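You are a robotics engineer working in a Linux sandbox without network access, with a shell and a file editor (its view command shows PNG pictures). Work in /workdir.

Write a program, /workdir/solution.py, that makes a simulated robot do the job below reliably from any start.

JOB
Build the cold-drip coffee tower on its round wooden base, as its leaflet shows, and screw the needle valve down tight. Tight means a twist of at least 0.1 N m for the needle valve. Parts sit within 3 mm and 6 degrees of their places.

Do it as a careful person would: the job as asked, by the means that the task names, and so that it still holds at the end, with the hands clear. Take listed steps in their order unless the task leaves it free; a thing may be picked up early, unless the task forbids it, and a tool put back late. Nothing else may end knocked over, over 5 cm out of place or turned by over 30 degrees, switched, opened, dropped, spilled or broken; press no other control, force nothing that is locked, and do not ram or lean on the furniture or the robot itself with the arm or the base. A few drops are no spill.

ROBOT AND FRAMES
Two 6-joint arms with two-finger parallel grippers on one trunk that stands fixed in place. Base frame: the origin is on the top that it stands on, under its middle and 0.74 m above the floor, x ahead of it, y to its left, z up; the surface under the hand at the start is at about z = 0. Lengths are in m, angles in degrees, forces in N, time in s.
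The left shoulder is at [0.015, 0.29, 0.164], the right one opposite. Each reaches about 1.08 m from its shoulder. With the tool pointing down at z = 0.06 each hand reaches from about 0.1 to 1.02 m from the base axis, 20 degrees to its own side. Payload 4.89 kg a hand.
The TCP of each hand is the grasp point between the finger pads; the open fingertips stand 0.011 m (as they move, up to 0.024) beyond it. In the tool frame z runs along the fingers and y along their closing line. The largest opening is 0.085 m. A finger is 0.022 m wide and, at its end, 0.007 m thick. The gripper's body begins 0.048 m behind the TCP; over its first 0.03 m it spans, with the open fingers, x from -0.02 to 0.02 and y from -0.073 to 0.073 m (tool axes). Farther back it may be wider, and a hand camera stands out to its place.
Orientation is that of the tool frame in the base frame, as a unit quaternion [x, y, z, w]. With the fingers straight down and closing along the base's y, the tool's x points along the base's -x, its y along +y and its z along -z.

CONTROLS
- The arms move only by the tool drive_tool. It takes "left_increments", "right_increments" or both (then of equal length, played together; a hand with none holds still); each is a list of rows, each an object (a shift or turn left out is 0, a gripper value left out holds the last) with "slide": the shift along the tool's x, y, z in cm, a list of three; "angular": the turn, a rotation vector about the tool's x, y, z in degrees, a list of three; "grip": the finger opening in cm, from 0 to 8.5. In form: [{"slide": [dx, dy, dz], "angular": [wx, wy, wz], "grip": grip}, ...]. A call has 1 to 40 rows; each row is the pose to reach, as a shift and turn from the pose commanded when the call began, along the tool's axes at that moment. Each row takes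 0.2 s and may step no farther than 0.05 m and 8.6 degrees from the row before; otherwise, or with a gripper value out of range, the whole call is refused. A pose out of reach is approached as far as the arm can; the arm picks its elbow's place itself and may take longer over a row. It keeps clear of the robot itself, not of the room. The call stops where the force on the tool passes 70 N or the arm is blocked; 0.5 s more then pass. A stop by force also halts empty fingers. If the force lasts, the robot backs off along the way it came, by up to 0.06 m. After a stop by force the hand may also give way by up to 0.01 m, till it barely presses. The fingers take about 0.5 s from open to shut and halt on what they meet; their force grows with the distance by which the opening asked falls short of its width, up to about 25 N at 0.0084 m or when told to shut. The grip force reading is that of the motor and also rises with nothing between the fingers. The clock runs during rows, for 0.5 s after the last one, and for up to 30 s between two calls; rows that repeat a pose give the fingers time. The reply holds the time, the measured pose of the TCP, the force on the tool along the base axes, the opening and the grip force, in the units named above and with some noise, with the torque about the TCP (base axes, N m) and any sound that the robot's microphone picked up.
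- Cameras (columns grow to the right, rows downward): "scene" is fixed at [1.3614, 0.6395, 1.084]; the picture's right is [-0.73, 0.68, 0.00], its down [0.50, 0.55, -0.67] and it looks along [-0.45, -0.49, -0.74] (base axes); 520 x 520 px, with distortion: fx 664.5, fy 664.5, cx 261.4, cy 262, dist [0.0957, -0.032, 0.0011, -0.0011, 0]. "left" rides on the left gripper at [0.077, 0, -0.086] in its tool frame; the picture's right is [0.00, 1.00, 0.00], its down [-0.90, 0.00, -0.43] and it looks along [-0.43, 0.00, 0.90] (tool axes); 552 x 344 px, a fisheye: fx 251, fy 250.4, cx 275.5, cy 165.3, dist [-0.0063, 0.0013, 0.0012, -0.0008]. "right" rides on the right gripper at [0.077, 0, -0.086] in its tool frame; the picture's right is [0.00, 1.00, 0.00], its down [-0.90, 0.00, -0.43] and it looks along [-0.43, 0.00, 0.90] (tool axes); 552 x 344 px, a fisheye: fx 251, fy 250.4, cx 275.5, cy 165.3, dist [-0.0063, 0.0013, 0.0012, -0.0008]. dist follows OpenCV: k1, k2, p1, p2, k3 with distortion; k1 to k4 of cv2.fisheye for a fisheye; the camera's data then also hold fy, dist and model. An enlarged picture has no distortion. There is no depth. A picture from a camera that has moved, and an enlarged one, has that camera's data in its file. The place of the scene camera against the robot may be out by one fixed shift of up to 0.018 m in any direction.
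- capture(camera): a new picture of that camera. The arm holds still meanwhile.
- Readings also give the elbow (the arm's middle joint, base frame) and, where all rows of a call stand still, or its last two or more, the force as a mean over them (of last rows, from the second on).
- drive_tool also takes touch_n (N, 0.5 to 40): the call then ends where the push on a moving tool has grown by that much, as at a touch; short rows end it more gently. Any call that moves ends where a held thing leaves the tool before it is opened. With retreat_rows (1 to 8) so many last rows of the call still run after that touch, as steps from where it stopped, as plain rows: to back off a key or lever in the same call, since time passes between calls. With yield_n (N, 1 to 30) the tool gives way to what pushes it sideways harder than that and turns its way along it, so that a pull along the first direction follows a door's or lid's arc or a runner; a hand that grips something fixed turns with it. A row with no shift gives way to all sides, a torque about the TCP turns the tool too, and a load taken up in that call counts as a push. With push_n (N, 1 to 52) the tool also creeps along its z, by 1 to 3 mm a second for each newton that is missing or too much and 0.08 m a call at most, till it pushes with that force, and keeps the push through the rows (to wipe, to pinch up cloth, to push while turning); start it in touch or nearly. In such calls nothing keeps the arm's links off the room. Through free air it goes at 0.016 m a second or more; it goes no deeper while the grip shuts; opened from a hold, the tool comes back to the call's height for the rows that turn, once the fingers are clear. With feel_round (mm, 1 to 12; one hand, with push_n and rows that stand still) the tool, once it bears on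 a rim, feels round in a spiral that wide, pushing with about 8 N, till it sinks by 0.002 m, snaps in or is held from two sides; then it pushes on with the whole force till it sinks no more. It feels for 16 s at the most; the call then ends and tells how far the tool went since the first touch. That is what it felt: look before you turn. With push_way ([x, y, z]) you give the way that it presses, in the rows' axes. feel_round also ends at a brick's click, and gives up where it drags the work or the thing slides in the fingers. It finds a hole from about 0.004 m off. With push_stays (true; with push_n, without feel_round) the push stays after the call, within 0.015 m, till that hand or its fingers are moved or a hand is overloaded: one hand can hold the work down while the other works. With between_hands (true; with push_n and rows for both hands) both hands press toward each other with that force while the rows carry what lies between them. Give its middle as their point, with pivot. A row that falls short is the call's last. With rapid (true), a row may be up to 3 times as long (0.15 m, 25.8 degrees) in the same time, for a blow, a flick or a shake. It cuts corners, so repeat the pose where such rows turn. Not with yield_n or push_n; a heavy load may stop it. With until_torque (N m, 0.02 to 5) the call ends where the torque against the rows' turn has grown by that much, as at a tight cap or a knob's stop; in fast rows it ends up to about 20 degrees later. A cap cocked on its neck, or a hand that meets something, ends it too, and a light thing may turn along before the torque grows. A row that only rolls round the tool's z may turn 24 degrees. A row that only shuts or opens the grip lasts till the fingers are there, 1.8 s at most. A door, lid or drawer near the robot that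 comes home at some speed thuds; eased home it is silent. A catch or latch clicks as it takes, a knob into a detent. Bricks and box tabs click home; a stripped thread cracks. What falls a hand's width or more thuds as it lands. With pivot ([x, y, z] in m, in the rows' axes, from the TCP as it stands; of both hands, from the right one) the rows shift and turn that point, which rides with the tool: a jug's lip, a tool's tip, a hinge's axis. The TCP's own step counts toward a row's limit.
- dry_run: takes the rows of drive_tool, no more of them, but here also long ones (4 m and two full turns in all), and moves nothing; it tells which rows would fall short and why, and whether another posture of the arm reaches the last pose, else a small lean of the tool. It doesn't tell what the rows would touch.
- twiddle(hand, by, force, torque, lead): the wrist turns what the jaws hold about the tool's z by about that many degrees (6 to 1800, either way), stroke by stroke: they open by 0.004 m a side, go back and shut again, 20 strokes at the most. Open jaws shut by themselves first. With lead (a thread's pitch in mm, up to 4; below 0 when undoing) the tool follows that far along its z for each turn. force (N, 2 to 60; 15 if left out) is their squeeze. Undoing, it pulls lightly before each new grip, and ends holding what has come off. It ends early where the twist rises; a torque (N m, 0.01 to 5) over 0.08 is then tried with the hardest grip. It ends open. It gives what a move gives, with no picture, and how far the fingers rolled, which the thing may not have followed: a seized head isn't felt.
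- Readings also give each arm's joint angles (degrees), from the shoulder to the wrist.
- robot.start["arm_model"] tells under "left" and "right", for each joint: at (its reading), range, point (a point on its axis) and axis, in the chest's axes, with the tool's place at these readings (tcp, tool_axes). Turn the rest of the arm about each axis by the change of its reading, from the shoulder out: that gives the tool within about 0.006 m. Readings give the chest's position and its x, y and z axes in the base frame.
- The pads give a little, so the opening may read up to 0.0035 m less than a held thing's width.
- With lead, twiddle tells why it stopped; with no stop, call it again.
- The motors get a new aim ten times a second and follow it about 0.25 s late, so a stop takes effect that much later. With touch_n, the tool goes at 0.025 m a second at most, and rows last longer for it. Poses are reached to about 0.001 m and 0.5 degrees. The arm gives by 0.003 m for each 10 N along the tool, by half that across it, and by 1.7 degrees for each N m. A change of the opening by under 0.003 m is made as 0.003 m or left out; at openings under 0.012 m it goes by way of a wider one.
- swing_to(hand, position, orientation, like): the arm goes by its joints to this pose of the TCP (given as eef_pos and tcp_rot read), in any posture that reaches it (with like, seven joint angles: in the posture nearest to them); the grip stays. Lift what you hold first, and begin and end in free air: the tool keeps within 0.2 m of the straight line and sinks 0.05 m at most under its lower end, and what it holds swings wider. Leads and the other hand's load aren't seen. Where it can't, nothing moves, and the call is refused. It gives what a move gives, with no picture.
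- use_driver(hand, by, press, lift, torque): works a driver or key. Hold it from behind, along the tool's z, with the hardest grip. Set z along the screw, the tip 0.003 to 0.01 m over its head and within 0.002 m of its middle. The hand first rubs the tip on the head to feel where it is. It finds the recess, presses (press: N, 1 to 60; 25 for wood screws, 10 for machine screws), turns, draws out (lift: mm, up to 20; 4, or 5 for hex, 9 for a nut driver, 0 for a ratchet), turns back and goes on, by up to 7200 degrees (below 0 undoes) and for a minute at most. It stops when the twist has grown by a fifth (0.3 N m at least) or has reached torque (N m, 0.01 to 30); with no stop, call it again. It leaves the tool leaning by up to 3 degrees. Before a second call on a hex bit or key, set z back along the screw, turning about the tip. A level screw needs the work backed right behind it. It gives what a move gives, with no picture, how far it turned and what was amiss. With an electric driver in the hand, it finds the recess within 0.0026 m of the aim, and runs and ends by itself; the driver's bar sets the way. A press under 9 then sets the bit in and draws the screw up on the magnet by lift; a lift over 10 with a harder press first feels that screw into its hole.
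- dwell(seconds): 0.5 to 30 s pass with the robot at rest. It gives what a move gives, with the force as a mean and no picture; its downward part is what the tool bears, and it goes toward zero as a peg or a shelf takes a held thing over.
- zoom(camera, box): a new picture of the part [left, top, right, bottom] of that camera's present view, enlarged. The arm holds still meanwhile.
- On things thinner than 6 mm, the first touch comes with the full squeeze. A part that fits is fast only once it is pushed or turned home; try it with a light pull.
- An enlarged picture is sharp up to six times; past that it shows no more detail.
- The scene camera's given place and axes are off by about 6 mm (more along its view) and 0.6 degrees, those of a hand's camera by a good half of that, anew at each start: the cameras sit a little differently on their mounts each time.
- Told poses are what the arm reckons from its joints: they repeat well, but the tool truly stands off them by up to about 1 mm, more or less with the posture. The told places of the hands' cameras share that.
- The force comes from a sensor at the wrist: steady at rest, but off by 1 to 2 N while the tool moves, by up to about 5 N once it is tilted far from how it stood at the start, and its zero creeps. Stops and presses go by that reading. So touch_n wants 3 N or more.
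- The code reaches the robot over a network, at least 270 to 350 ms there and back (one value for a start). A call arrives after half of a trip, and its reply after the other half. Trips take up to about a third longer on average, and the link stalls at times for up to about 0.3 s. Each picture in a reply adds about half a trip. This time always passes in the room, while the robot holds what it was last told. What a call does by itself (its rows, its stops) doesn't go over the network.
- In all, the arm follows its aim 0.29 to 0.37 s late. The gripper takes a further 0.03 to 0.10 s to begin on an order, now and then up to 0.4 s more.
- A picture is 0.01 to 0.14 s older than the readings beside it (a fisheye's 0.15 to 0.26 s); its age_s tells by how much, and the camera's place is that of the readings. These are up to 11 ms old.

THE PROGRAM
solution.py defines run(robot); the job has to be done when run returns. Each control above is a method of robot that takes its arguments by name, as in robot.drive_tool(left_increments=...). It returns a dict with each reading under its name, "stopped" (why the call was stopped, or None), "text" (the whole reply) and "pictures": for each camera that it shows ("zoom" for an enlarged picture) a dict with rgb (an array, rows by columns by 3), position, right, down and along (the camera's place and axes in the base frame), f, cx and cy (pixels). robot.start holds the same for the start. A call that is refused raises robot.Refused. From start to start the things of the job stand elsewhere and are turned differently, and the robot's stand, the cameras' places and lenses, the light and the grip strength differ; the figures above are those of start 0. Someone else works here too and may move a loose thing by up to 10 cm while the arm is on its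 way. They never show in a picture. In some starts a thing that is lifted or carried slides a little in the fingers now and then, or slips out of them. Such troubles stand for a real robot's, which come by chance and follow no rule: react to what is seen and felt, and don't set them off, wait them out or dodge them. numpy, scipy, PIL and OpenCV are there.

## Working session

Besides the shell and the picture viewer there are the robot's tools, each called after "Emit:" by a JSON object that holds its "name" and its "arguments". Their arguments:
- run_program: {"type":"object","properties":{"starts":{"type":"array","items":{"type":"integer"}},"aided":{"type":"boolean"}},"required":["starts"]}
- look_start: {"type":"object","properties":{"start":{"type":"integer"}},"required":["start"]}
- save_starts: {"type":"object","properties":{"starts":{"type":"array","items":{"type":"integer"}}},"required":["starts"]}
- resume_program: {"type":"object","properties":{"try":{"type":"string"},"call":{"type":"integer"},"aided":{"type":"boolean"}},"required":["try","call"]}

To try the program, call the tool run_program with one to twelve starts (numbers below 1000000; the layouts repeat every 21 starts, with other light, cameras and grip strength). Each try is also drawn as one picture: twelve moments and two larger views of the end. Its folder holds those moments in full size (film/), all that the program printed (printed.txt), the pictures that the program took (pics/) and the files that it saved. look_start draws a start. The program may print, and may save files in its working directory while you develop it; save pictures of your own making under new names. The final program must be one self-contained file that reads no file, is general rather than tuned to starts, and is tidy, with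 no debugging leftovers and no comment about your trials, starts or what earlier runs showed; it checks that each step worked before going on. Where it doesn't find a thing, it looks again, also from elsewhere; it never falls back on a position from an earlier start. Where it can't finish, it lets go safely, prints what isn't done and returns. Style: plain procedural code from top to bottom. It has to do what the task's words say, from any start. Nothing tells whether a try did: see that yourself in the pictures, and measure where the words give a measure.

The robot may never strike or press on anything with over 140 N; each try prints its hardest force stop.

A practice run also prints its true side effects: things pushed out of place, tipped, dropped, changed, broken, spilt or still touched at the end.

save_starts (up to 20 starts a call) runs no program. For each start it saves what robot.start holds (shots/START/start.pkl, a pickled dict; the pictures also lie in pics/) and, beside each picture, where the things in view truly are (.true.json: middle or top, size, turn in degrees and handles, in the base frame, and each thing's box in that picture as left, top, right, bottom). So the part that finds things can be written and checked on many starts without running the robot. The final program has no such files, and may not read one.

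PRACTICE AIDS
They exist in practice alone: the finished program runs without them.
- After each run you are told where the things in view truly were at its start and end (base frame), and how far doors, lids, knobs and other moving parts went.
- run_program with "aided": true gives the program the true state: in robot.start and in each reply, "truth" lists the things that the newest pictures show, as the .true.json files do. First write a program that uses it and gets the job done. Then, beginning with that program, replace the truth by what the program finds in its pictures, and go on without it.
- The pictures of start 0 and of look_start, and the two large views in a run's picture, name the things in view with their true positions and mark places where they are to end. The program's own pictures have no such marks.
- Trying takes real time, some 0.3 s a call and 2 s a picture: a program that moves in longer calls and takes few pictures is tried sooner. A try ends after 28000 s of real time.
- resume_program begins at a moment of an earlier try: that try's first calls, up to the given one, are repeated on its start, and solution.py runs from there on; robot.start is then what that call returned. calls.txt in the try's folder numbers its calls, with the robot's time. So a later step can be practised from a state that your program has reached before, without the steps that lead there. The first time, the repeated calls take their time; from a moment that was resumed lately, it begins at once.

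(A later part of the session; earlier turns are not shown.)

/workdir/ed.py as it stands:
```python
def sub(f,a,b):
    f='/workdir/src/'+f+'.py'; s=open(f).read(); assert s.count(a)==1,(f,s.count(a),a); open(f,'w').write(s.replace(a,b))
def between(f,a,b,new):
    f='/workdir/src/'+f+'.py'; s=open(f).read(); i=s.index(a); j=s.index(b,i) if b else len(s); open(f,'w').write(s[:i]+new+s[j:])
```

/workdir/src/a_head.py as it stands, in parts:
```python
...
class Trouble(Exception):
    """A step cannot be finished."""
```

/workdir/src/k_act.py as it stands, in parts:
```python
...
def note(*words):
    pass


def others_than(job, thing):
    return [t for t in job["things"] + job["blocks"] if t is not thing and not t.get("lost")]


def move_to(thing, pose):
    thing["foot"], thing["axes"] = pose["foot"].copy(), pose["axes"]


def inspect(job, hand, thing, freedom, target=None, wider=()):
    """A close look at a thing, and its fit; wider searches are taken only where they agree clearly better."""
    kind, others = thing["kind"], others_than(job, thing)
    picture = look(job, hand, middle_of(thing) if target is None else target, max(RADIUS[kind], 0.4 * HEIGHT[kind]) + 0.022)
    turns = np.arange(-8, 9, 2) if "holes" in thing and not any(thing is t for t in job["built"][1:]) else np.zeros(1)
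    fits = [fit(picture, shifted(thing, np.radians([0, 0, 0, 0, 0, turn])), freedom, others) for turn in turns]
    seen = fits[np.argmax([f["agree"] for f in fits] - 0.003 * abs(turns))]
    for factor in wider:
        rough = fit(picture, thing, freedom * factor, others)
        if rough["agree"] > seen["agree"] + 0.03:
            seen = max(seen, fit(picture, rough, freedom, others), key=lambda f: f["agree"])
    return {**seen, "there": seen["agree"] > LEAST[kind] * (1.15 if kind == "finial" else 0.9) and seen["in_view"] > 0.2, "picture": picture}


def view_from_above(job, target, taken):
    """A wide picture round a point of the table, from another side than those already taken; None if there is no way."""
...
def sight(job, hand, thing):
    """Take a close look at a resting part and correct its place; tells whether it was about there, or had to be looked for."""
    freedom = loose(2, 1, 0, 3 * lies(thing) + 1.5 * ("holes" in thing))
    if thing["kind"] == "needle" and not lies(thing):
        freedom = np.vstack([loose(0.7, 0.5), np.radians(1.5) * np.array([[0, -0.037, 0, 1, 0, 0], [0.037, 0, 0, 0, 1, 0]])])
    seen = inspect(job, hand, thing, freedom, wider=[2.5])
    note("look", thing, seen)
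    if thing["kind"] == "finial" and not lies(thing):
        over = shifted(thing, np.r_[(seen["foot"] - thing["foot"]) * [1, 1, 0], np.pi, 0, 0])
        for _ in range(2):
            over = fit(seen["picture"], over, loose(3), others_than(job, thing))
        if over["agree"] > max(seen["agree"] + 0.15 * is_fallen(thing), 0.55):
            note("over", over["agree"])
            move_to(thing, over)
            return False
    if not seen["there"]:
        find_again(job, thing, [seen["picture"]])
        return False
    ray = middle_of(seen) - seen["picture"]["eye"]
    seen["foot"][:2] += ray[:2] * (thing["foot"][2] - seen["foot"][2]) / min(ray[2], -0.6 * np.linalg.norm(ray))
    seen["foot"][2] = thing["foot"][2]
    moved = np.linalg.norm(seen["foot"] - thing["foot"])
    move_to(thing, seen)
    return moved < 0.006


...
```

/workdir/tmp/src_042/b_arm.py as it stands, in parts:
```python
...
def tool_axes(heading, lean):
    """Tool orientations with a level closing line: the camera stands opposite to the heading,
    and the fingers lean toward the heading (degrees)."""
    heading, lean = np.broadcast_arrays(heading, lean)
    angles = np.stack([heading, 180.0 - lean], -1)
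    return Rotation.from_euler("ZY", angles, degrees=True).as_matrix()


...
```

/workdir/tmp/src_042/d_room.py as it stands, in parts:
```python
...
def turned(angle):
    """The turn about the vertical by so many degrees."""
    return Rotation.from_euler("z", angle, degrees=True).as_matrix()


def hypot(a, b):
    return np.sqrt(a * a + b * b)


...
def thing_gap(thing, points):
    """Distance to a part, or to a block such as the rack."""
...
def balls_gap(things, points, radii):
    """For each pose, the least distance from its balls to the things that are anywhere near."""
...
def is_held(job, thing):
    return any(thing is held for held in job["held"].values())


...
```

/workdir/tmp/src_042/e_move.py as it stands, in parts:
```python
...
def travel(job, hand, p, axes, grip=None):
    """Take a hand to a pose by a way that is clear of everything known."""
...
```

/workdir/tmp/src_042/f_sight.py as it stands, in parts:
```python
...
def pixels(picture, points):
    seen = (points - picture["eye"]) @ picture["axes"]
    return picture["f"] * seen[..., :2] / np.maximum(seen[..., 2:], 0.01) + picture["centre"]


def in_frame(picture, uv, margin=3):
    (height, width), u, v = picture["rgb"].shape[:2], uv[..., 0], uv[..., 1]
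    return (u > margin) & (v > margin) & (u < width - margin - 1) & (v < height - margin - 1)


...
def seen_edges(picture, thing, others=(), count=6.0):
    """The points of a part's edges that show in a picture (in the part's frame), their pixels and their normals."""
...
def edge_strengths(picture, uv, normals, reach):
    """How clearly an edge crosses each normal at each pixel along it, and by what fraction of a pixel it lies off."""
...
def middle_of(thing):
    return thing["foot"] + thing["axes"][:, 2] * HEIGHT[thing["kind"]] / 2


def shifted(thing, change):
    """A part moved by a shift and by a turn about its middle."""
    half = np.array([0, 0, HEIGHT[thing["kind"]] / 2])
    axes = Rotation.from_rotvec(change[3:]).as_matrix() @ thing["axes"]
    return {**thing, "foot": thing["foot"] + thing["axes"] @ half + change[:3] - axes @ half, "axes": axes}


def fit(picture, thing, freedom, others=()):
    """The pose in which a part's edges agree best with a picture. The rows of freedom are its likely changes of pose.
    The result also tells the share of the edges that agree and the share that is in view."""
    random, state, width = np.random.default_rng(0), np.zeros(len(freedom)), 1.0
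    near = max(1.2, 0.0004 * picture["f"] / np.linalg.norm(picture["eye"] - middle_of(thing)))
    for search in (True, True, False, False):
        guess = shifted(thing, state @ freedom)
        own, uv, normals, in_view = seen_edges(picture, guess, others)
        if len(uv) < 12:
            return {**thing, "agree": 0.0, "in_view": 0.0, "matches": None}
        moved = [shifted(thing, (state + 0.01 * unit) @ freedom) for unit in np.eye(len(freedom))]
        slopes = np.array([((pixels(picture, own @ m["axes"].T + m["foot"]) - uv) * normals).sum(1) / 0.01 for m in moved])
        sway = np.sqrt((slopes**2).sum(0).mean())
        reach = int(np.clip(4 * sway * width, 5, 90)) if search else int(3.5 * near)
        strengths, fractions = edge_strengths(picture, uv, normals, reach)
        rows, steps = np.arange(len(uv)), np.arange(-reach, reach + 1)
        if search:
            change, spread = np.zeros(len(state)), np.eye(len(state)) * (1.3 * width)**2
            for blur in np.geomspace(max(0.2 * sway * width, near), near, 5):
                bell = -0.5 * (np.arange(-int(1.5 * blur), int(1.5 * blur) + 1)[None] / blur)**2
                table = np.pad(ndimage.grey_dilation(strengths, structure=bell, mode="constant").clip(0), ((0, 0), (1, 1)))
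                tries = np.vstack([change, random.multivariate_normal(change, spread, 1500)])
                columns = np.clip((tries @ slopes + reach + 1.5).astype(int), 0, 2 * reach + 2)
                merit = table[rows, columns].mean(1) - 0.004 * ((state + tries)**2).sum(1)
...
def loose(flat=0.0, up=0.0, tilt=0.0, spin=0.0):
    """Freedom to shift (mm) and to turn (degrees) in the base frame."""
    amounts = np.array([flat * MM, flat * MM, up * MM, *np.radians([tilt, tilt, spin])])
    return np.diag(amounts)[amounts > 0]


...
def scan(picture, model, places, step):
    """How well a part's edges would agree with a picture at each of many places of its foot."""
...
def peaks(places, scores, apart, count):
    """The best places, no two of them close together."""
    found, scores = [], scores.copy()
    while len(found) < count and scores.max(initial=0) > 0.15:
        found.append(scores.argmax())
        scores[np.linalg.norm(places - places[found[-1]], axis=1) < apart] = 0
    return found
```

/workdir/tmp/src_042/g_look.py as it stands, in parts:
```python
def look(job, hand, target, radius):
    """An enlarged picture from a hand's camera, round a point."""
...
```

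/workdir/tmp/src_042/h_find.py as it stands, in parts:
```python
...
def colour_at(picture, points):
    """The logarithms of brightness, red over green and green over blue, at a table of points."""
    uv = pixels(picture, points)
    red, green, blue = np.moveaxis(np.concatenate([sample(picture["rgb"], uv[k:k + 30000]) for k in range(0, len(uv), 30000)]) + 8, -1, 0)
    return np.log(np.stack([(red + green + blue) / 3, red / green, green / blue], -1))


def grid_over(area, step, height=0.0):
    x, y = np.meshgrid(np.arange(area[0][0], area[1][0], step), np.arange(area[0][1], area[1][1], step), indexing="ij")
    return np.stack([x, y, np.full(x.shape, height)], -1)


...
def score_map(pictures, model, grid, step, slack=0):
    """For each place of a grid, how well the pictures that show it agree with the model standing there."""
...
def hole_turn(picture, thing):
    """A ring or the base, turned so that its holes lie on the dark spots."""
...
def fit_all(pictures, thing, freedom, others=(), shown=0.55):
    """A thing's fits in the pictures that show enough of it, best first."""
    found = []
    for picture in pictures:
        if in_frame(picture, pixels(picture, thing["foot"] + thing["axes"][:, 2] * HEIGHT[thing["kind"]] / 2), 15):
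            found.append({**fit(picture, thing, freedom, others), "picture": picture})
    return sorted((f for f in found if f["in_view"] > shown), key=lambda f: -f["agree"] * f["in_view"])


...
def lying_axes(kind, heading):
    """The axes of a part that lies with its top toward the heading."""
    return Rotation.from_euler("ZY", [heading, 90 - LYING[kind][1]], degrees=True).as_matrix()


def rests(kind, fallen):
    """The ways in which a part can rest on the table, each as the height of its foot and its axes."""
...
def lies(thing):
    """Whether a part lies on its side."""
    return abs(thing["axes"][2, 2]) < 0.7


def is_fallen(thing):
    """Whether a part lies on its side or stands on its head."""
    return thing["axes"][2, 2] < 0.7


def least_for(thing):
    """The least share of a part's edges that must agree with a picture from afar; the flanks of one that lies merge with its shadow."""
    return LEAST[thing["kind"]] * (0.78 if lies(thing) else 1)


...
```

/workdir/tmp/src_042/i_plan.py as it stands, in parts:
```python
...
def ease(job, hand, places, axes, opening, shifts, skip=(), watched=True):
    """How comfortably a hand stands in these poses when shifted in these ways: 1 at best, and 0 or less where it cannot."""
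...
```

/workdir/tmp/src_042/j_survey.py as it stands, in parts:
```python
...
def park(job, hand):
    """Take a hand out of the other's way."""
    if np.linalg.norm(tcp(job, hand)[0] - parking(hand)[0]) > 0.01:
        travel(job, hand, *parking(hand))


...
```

View /workdir/tmp/m.png

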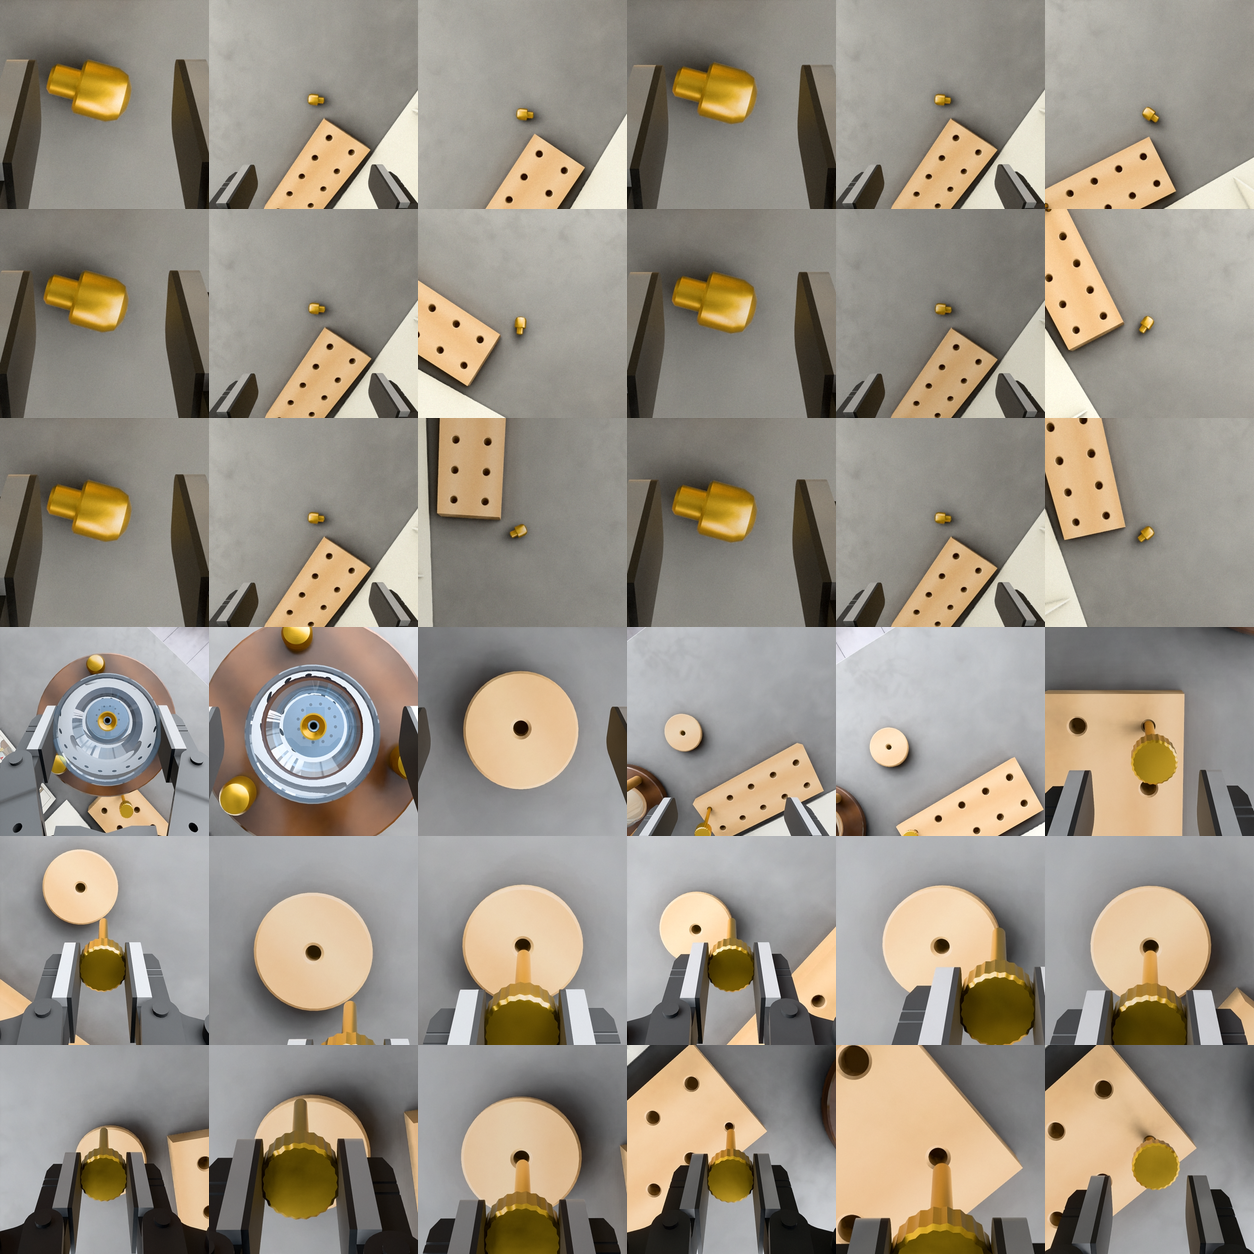

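```bash
cd /workdir
cat runs/043_start39/pics/856_zoom.json | tr -d ' \n' | cut -c1-600; echo; cat devvis.py | head -40; cat py; cat tmp/r1.py | head -30
```

```text
{"position":[0.8355,-0.2118,0.2712],"right":[-0.8665,-0.4992,-0.0026],"down":[-0.4818,0.835,0.2657],"along":[-0.1305,0.2315,-0.9641],"f":410.6,"cx":275.3,"cy":371.7,"age_s":0.179}

from devjob import *
def mont(ims,cols,out='/workdir/tmp/m.png',s=1.0):
    ims=[cv2.resize(i,None,fx=s,fy=s,interpolation=cv2.INTER_AREA) if s!=1 else i for i in ims]
    H=max(i.shape[0] for i in ims); W=max(i.shape[1] for i in ims); cols=min(cols,len(ims))
    rows=-(-len(ims)//cols); M=np.zeros((rows*H,cols*W,3),np.uint8)
    for k,i in enumerate(ims): M[k//cols*H:k//cols*H+i.shape[0],k%cols*W:k%cols*W+i.shape[1]]=i
    cv2.imwrite(out,M[:,:,::-1])
def dataset(n,run='009',tags=('survey','calib')):
    P=pickle.load(open(f'/workdir/runs/{run}_start{n}/pics.pkl','rb')); out=[]
    for c in P:
        if c['tag'] not in tags: continue
        h=c['camera']; hand=h if h in SIDE else None
        p=develop(c,hand,tcp(c,h) if hand else None,c['now'][h+'_grip_width'] if hand else None); p['tag']=c['tag']; p['raw']=c['rgb']; out.append(p)
    return out,truth_things(pickle.load(open(f'/workdir/runs/{run}_start{n}/truth.pkl','rb')))
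def overlay(p,things,others=(),k=1,crop=None,label=True):
    im=np.ascontiguousarray(p.get('raw',p['rgb']).astype(np.uint8)); im=cv2.resize(im,None,fx=k,fy=k,interpolation=cv2.INTER_CUBIC) if k!=1 else im.copy()
    for t in things:
        own,uv,n,_=seen_edges(p,t,[o for o in others if np.linalg.norm(o['foot']-t['foot'])>0.008])
        if not len(uv): continue
        s,_=edge_strengths(p,uv,n,1)
        for (u,v),g in zip((uv+0.5)*k-0.5,s.max(1)): cv2.circle(im,(int(u*16),int(v*16)),14,(0,255,0) if g>0.4 else (255,0,255),-1,cv2.LINE_AA,4)
        if label: cv2.putText(im,f"{t['kind'][:4]} {t.get('agree',0):.2f}",tuple(((uv.min(0))*k).astype(int)+[0,0]),0,0.5,(255,0,0),1,cv2.LINE_AA)
    if crop is not None:
        u,v=(pixels(p,crop[0])*k).astype(int); r=int(crop[1]); im=np.pad(im,((r,r),(r,r),(0,0)))[max(v,0):max(v,0)+2*r,max(u,0):max(u,0)+2*r]
    return im
def thaw(p):
    p['slopes']=[np.int16(cv2.Sobel(np.float32(p['rgb']),-1,*w)*8) for w in((1,0),(0,1))]; p['rgb']=np.uint8(p['rgb']); return p
def data2(n,run='010'):
    P=[thaw(p) for p in pickle.load(open(f'/workdir/runs/{run}_start{n}/pics.pkl','rb'))]; TR=pickle.load(open(f'/workdir/runs/{run}_start{n}/truth.pkl','rb'))
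    return P,truth_things(TR)
#!/bin/bash
cd /workdir; export OMP_NUM_THREADS=1 OPENBLAS_NUM_THREADS=1; PYTHONPATH=/workdir:$PYTHONPATH exec python3 "$@"
from devvis import *
import sys,glob
def world(n):
    f=sorted(glob.glob(f'runs/*_start{n}/job004[26].pkl'))
    if f: job=pickle.load(open(f[-1],'rb'))
    else:
        M,th,rack,L=pickle.load(open(f'tmp/found{n}.pkl','rb')); job=dict(held={'left':None,'right':None},things=th,leaflets=L,blocks=[rack])
    PARK=np.insert(joints_for('left',np.array([0.42,0.62,0.46]),tool_axes(0,0))[0],2,0)
    job['now']={'left_joint angles':PARK,'right_joint angles':PARK}
    return job
if __name__=='__main__':
  for n in map(int,sys.argv[1:]):
    job=world(n); print(n,[ (l['foot'][:2].round(3).tolist()) for l in job['leaflets']]); th=job['things']; job['things']=[]; job['blocks']=[]
    H,L=[a.ravel() for a in np.meshgrid(np.arange(0,360,10.),np.arange(-70,71,5.))]; A=tool_axes(H,L)
    for z in (0.015,0.05,0.10,0.13):
        row=[]
        for y in np.arange(-0.5,0.71,0.1):
            lo,hi=0.7,1.2
            while hi-lo>0.004:
                x=(lo+hi)/2; P=np.array([x,y,z])-A[:,:,2]*0.02
                ok=any((ease(job,h,P,A,0.03,(0,))>0).any() for h in SIDE)
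                lo,hi=(x,hi) if ok else (lo,x)
            row.append(lo)
        print(z,' '.join(f'{v:.3f}' for v in row))
```

```bash
cd /workdir && cat > /tmp/e2.py <<'EOF'
import sys; sys.path.insert(0,'/workdir')
from ed import *
between('f_sight','def fit(picture, thing','        rows, steps = np.arange(len(uv))','''def fit(pictures, thing, freedom, others=()):
    """The pose in which a part's edges agree best with these pictures. The rows of freedom are its likely changes of pose.
    The result also tells the share of the edges that agree and the share that is in view."""
    random, state, width = np.random.default_rng(0), np.zeros(len(freedom)), 1.0
    scale = max(picture["f"] / np.linalg.norm(picture["eye"] - middle_of(thing)) for picture in pictures)
    near = max(1.2, scale * (0.0004 if len(pictures) == 1 else 0.0006))
    for search in (True, True, False, False):
        guess = shifted(thing, state @ freedom)
        views = [(picture, *seen_edges(picture, guess, others)) for picture in pictures]
        in_view, views = np.mean([view[4] for view in views]), [view[:4] for view in views if len(view[1]) >= 12]
        if not views:
            return {**thing, "agree": 0.0, "in_view": 0.0, "matches": None}
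        own, uv, normals = (np.vstack([view[k] for view in views]) for k in (1, 2, 3))
        moved = [shifted(thing, (state + 0.01 * unit) @ freedom) for unit in np.eye(len(freedom))]
        shifts = [np.vstack([pixels(picture, points @ m["axes"].T + m["foot"]) for picture, points, _, _ in views]) - uv for m in moved]
        slopes = (np.array(shifts) * normals).sum(2) / 0.01
        sway = np.sqrt((slopes**2).sum(0).mean())
        reach = int(np.clip(4 * sway * width, 5, 90)) if search else int(3.5 * near)
        strengths, fractions = np.concatenate([edge_strengths(view[0], *view[2:], reach) for view in views], 1)
''')
sub('h_find','fit(picture, thing, freedom, others), "picture"','fit([picture], thing, freedom, others), "picture"')
sub('k_act','fits = [fit(picture, shifted','fits = [fit([picture], shifted')
sub('k_act','rough = fit(picture, thing','rough = fit([picture], thing')
sub('k_act','max(seen, fit(picture, rough','max(seen, fit([picture], rough')
sub('k_act','over = fit(seen["picture"], over','over = fit([seen["picture"]], over')
EOF
cat ed.py; python3 /tmp/e2.py; sed -n '/^def fit(/,/^def loose/p' src/f_sight.py | sed -n 18,26p
```

```text
def sub(f,a,b):
    f='/workdir/src/'+f+'.py'; s=open(f).read(); assert s.count(a)==1,(f,s.count(a),a); open(f,'w').write(s.replace(a,b))
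def between(f,a,b,new):
    f='/workdir/src/'+f+'.py'; s=open(f).read(); i=s.index(a); j=s.index(b,i) if b else len(s); open(f,'w').write(s[:i]+new+s[j:])
        reach = int(np.clip(4 * sway * width, 5, 90)) if search else int(3.5 * near)
        strengths, fractions = np.concatenate([edge_strengths(view[0], *view[2:], reach) for view in views], 1)
        rows, steps = np.arange(len(uv)), np.arange(-reach, reach + 1)
        if search:
            change, spread = np.zeros(len(state)), np.eye(len(state)) * (1.3 * width)**2
            for blur in np.geomspace(max(0.2 * sway * width, near), near, 5):
                bell = -0.5 * (np.arange(-int(1.5 * blur), int(1.5 * blur) + 1)[None] / blur)**2
                table = np.pad(ndimage.grey_dilation(strengths, structure=bell, mode="constant").clip(0), ((0, 0), (1, 1)))
                tries = np.vstack([change, random.multivariate_normal(change, spread, 1500)])
```

```bash
cd /workdir && cat > /tmp/e3.py <<'EOF'
import sys; sys.path.insert(0,'/workdir')
from ed import *
between('h_find','def hole_turn(','def fit_all(','''def hole_turn(picture, thing):
    """A ring or the base, turned so that its holes lie on the dark spots."""
    turns = np.arange(0, 120, 1.5)
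    angles = np.radians(turns[:, None, None] + np.array([0, 120, 240])[:, None] + [0, 0, 0, -2.5, 2.5])
    out = np.array([0.051, 0.054, 0.057, 0.054, 0.054])
    own = np.stack([out * np.cos(angles), out * np.sin(angles), 0.02 + 0 * angles], -1).reshape(len(turns), -1, 3)
    points = own @ thing["axes"].T + thing["foot"]
    brightness = colour_at(picture, points)[..., 0]
    brightness = np.where(in_frame(picture, pixels(picture, points)), brightness, np.median(brightness))
    return {**thing, "axes": thing["axes"] @ turned(turns[brightness.mean(1).argmin()]), "holes": True}


''')
between('h_find','def rests(','def lies(','''def rests(kind, headings):
    """The ways in which a part can rest on a level: upright, and fallen toward these headings. Its middle is over the origin."""
    ways = [(0.0, np.eye(3))]
    if len(headings) and kind == "finial":
        ways.append((HEIGHT[kind], np.diag([1.0, -1.0, -1.0])))
    if kind in LYING:
        ways += [(LYING[kind][0], lying_axes(kind, heading)) for heading in headings]
    return [{"kind": kind, "foot": [0, 0, height] - axes[:, 2] * [1, 1, 0] * HEIGHT[kind] / 2, "axes": axes} for height, axes in ways]


''')
between('h_find','def find_parts(','    for _, guess in sorted(guesses','''def likely_rests(pictures, kind, area, count, slack=0, fallen=False, level=0.0):
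    """Scores and rough poses of a part on a level, at so many of its likeliest places."""
    grid, models = grid_over(area, STEP, level), rests(kind, np.arange(0, 360 * fallen, 0.3 / HEIGHT[kind]))
    scores = np.array([score_map(pictures, model, grid + model["foot"], STEP, slack).ravel() for model in models])
    places, unlaid = grid.reshape(-1, 3), np.flatnonzero([not lies(model) for model in models])
    return [(scores[way, k], {**models[way], "foot": places[k] + models[way]["foot"]})
            for k in peaks(places, scores.max(0), max(RADIUS[kind], 0.016), count) for way in {scores[:, k].argmax(), *unlaid}]


def likely_poses(pictures, kind, middle):
    """Rough poses of a part, at whatever tilt and height, with its middle near a point."""
    step, numbers = max(STEP, 0.09 * np.hypot(RADIUS[kind], HEIGHT[kind] / 2)), np.arange(0.5, 600 if kind in LYING else 100)
    middles = middle + step * np.mgrid[-6:7, -6:7, -3:8].reshape(3, -1).T
    turns = Rotation.from_euler("ZY", np.c_[2.4 * numbers, np.arccos(1 - numbers / 300)]).as_matrix()
    feet = middles - turns[:, None, :, 2] * HEIGHT[kind] / 2
    scores = np.array([np.mean([scan(picture, {"kind": kind, "axes": axes}, places, step) for picture in pictures], 0)
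                       for axes, places in zip(turns, feet)])
    return [{"kind": kind, "foot": feet[k, scores[k].argmax()], "axes": turns[k]} for k in peaks(turns[:, :, 2], scores.max(1), 0.3, 5)]


def find_parts(pictures, wanted, area, known=(), slack=0, fallen=False):
    """Parts on the table, at most so many of each kind as are wanted."""
    guesses, found = [], []
    for kind, count in wanted.items():
        for score, guess in likely_rests(pictures, kind, area, count + 3, slack, fallen):
            fits = fit_all(pictures, guess, loose(1.5 + 1.5 * slack, 0.5 * slack, 0, 5 * lies(guess)), known)[:3]
            if fits and fits[0]["agree"] > least_for(guess):
                guesses.append((np.mean([f["agree"] for f in fits]) + score - 2 * least_for(guess), fits[0]))
''')
between('k_act','def view_from_above(','def sight(','''def view_from_above(job, target, radius, taken):
    """A picture round a point, from another side than those already taken; in a list that is empty if there is no way."""
    headings, leans, aways = (a.ravel() for a in np.meshgrid(np.arange(0, 360, 15.0), np.arange(-50, 31, 10.0), [0.27, 0.35, 0.45]))
    axes = tool_axes(headings, leans)
    sights = axes @ [-0.2, 0, 0.98]
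    eyes = target - aways[:, None] * sights
    places, worth = eyes - axes @ CAMERA_IN_TOOL, -sights[:, 2] - aways
    for picture in taken:
        worth = worth * np.minimum(np.linalg.norm(eyes - picture["eye"], axis=1) / 0.2, 1)
    tall = [t for t in job["built"] + job["leaflets"] if middle_of(t)[2] > target[2] + 0.02]
    rays = target - np.linspace(0.04, 0.27, 24)[:, None] * sights[:, None]
    worth = worth.clip(0) * np.interp(balls_gap(tall, rays, np.zeros(1)), [0, 0.02], [0.2, 1])
    merits = np.array([ease(job, hand, places, axes, 0.085, [0 * UP, -0.04 * UP]) * worth for hand in SIDE])
    side, best = np.unravel_index(merits.argmax(), merits.shape)
    hand = list(SIDE)[side]
    try:
        park(job, OTHER[hand])
        travel(job, hand, places[best], axes[best], grip=0.085 if job["held"][hand] is None else None)
    except Trouble:
        return []
    return [{**look(job, hand, target, radius), "screens": [dict(held) for held in job["held"].values() if held is not None]}]


def level_under(job, point):
    """The height of the highest flat top under a point: a ring's, the base's, the rack's or the table's."""
    flats = [(t, t["foot"][2] + HEIGHT[t["kind"]]) for t in job["things"] if "holes" in t and not t.get("lost")] + [(job["blocks"][0], RACK[2])]
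    return max([0.0] + [top for t, top in flats if top < point[2] and thing_gap(t, np.array([[*point[:2], top]]))[0] < 0.025])


def examine(job, thing, middle, known):
    """Look closely at a place from two sides; gives the pose that a lost part has there, or None."""
    kind, pictures = thing["kind"], []
    for _ in range(2):
        pictures += view_from_above(job, middle, max(RADIUS[kind], HEIGHT[kind] / 2) + 0.03, pictures)
    free = likely_poses(pictures, kind, middle) if pictures else []
    free = [fit(pictures, fit(pictures, pose, loose(2, 2, 4, 4), known), loose(1, 1, 2, 2), known) for pose in free]
    resting = [{"kind": kind, "foot": seat["foot"], "axes": seat["axes"]} for seat in (thing.get("home"), thing.get("seat")) if seat and pictures]
    for pose in free:
        middle, axis = middle_of(pose), pose["axes"][:, 2]
        rest = max(rests(kind, [np.degrees(np.arctan2(axis[1], axis[0]))]), key=lambda model: model["axes"][:, 2] @ axis)
        resting += [{**rest, "foot": rest["foot"] + [*middle[:2], level]} for level in {0.0, level_under(job, middle)}]
    options = [fit(pictures, pose, loose(2, 0.3, 0, 3 * lies(pose)), known) for pose in resting]
    options += [{**pose, "agree": pose["agree"] - 0.06} for pose in free if kind != "base"]
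    note("examine", pictures, options, thing, known)
    best = max(options, key=lambda pose: pose["agree"] * min(pose["in_view"], 0.4), default=None)
    if best and best["agree"] > 0.9 * LEAST[kind] and best["in_view"] > 0.2:
        return hole_turn(pictures[0], best) if "holes" in thing else best
    return None


def suspects(thing, pictures, target, known):
    """The places round a target where these wide pictures seem to show a lost part, the likeliest first."""
    area = np.clip(target[:2] + [[-0.16], [0.16]], *WORK_AREA)
    guesses = likely_rests(pictures, thing["kind"], area, 4, fallen=True, level=target[2])
    guesses += [(0.3, {"kind": thing["kind"], "foot": pose["foot"], "axes": pose["axes"]}) for pose in (thing.get("home"), thing.get("seat")) if pose]
    fits = [(score, seen) for score, guess in guesses for seen in fit_all(pictures, guess, loose(2, 0, 0, 4 * lies(guess)), known, 0.25)[:1]]
    note("suspects", pictures, fits, thing, known)
    return [middle_of(seen) for score, seen in sorted(fits, key=lambda f: -f[0] - f[1]["agree"]) if seen["agree"] > 0.75 * least_for(seen)][:3]


def find_again(job, thing):
    """Look for a part that is not where it was: first close by, then all over the table, and everywhere from two sides."""
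    thing["lost"], last, examined = True, middle_of(thing), []
    known = [t for t in others_than(job, thing) if not is_held(job, t)]
    low, high = sorted(fence["foot"][1] - np.sign(fence["foot"][1]) * fence["block"][1] / 2 for fence in job["fences"])
    close_by = [(np.r_[last[:2], level], []) for level in (level_under(job, last), 0.0) if not 0 < level < 0.05]
    all_over = [(np.array([x, y, 0]), []) for y in np.arange(low + 0.1, high, 0.19) for x in (0.74, 0.94)]
    all_over.sort(key=lambda place: np.linalg.norm(place[0] - last))
    for target, pictures in 2 * close_by + 2 * all_over:
        pictures += view_from_above(job, target, 0.15, pictures)
        for middle in suspects(thing, pictures, target, known) if pictures else []:
            if sum(np.linalg.norm(middle - other) < 0.012 for other in examined) < len(pictures) / 2:
                examined.append(middle)
                found = examine(job, thing, middle, known)
                if found:
                    move_to(thing, found)
                    thing["lost"] = False
                    note("search", thing["kind"], len(examined), middle_of(found) * 1000, found["axes"][:, 2], found["agree"])
                    print(f"The {thing['kind']} is found{', fallen over' * bool(is_fallen(thing))}.")
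                    return
    raise Trouble(f"the {thing['kind']} cannot be found")


''')
EOF
python3 /tmp/e3.py; grep -n "rests(\|find_parts(\|find_again(" src/*.py | cut -c1-170; cat devjob.py | head -30
```

```text
src/h_find.py:90:def rests(kind, headings):
src/h_find.py:115:def likely_rests(pictures, kind, area, count, slack=0, fallen=False, level=0.0):
src/h_find.py:117:    grid, models = grid_over(area, STEP, level), rests(kind, np.arange(0, 360 * fallen, 0.3 / HEIGHT[kind]))
src/h_find.py:135:def find_parts(pictures, wanted, area, known=(), slack=0, fallen=False):
src/h_find.py:139:        for score, guess in likely_rests(pictures, kind, area, count + 3, slack, fallen):
src/j_survey.py:31:    marks = find_parts(low, {kind: COUNTS[kind] for kind in ("base", "ring", "funnel", "filter", "lid", "chamber")}, WORK_AREA, slack=2)
src/j_survey.py:38:    things += find_parts(low, {kind: count for kind, count in COUNTS.items() if kind != "finial"}, WORK_AREA, things)
src/j_survey.py:39:    things += find_parts(low, {"finial": COUNTS["finial"]}, WORK_AREA, things, fallen=True)
src/j_survey.py:67:        find_again(job, thing)
src/k_act.py:69:        rest = max(rests(kind, [np.degrees(np.arctan2(axis[1], axis[0]))]), key=lambda model: model["axes"][:, 2] @ axis)
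src/k_act.py:83:    guesses = likely_rests(pictures, thing["kind"], area, 4, fallen=True, level=target[2])
src/k_act.py:90:def find_again(job, thing):
src/k_act.py:129:        find_again(job, thing, [seen["picture"]])
src/n_build.py:28:                    find_again(job, thing)
import sys; sys.path.insert(0,'/workdir')
from dev import np,cv2,json,pickle,time,project,ray,onz,tri,load
import glob
for _f in sorted(glob.glob('/workdir/src/[a-y]_*.py')): exec(compile(open(_f).read(),_f,'exec'))
NAMES={'tower base':'base','tower post':'post','brass finial':'finial','tower ring':'ring','small carafe':'carafe','drip funnel':'funnel','amber coffee chamber':'chamber','stemmed filter':'filter'}
def leaflets(dx,dy,cold=(0.477,0.15,0)):
    return [dict(ridge=(0.597+dx,-0.31+dy),facing=180,width=0.42),dict(ridge=(0.597+dx,0.635+dy),facing=180,width=0.42),dict(ridge=(cold[0]+dx,cold[1]+dy),facing=cold[2],width=0.42),dict(ridge=(0.49+dx,-0.75+dy),facing=0,width=0.36)]
def truth_things(truth):
    return [dict(kind=NAMES[t['name']],foot=np.array([*t['centre'][:2],t['foot_top_z'][0]]),axes=turned(t['yaw']+90),yaw=t['yaw']) for t in truth]
def add(job,kind,x,y,z=0):
    job['things'].append(dict(kind=kind,foot=np.array([x,y,z]),axes=np.eye(3))); return job['things'][-1]
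def of(job,kind): return [t for t in job['things'] if t['kind']==kind]
def rep(job,h,r,tag=''):
    p,R=tcp(job,h); a=job['aim'][h]
    ex=[l for l in r['text'].split('\n') if not l.startswith(('left_','right_','chest','time','left joints','right joints'))]
    print(f"{tag} t={r.get('time')} {h[0]} p={p} e={((p-a[0])*1000).round(1)} {Rotation.from_matrix(R@a[1].T).as_rotvec(degrees=True).round(1)} F={r.get(h+'_contact_force')} M={r.get(h+'_moment')} w={r.get(h+'_grip_width')} gf={r.get(h+'_gripper_force')} {ex}")
def zoom_at(job,name,P,rad):
    if name=='scene': c=job['robot'].start['pictures']['scene'] if 'sc' not in job else job['sc']; W=H=520
    else:
        p,R=tcp(job,name); W,H=552,344
        c=dict(position=p+R@CAMERA_IN_TOOL,right=R@[0,1,0],down=R@[-0.902,0,-0.4317],along=R@[-0.4317,0,0.902],f=251.,cx=275.5,cy=165.3,model='fisheye',dist=[0,0,0,0])
    uv=project(c,P)[0]; h=c['f']*rad/np.linalg.norm(np.array(P)-c['position'])
    r=ask(job,'zoom',camera=name,box=[float(max(0,uv[0]-h)),float(max(0,uv[1]-h)),float(min(W,uv[0]+h)),float(min(H,uv[1]+h))])
    job['truth']=r.get('truth'); return r['pictures']['zoom']
def best_pose(job,hands,P,opening,skip,leans=np.arange(-50,51,5),heads=np.arange(0,360,10),extra=None,back=0.0,prefer=0.0003):
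    best=(-9,)
    H,L=[a.ravel() for a in np.meshgrid(heads,leans)]; R=tool_axes(H,L)
    for h in hands:
        q=joints_for(h,P-back*R[:,:,2],R); ok=~np.isnan(q).any(1)
        if not ok.any(): continue
```

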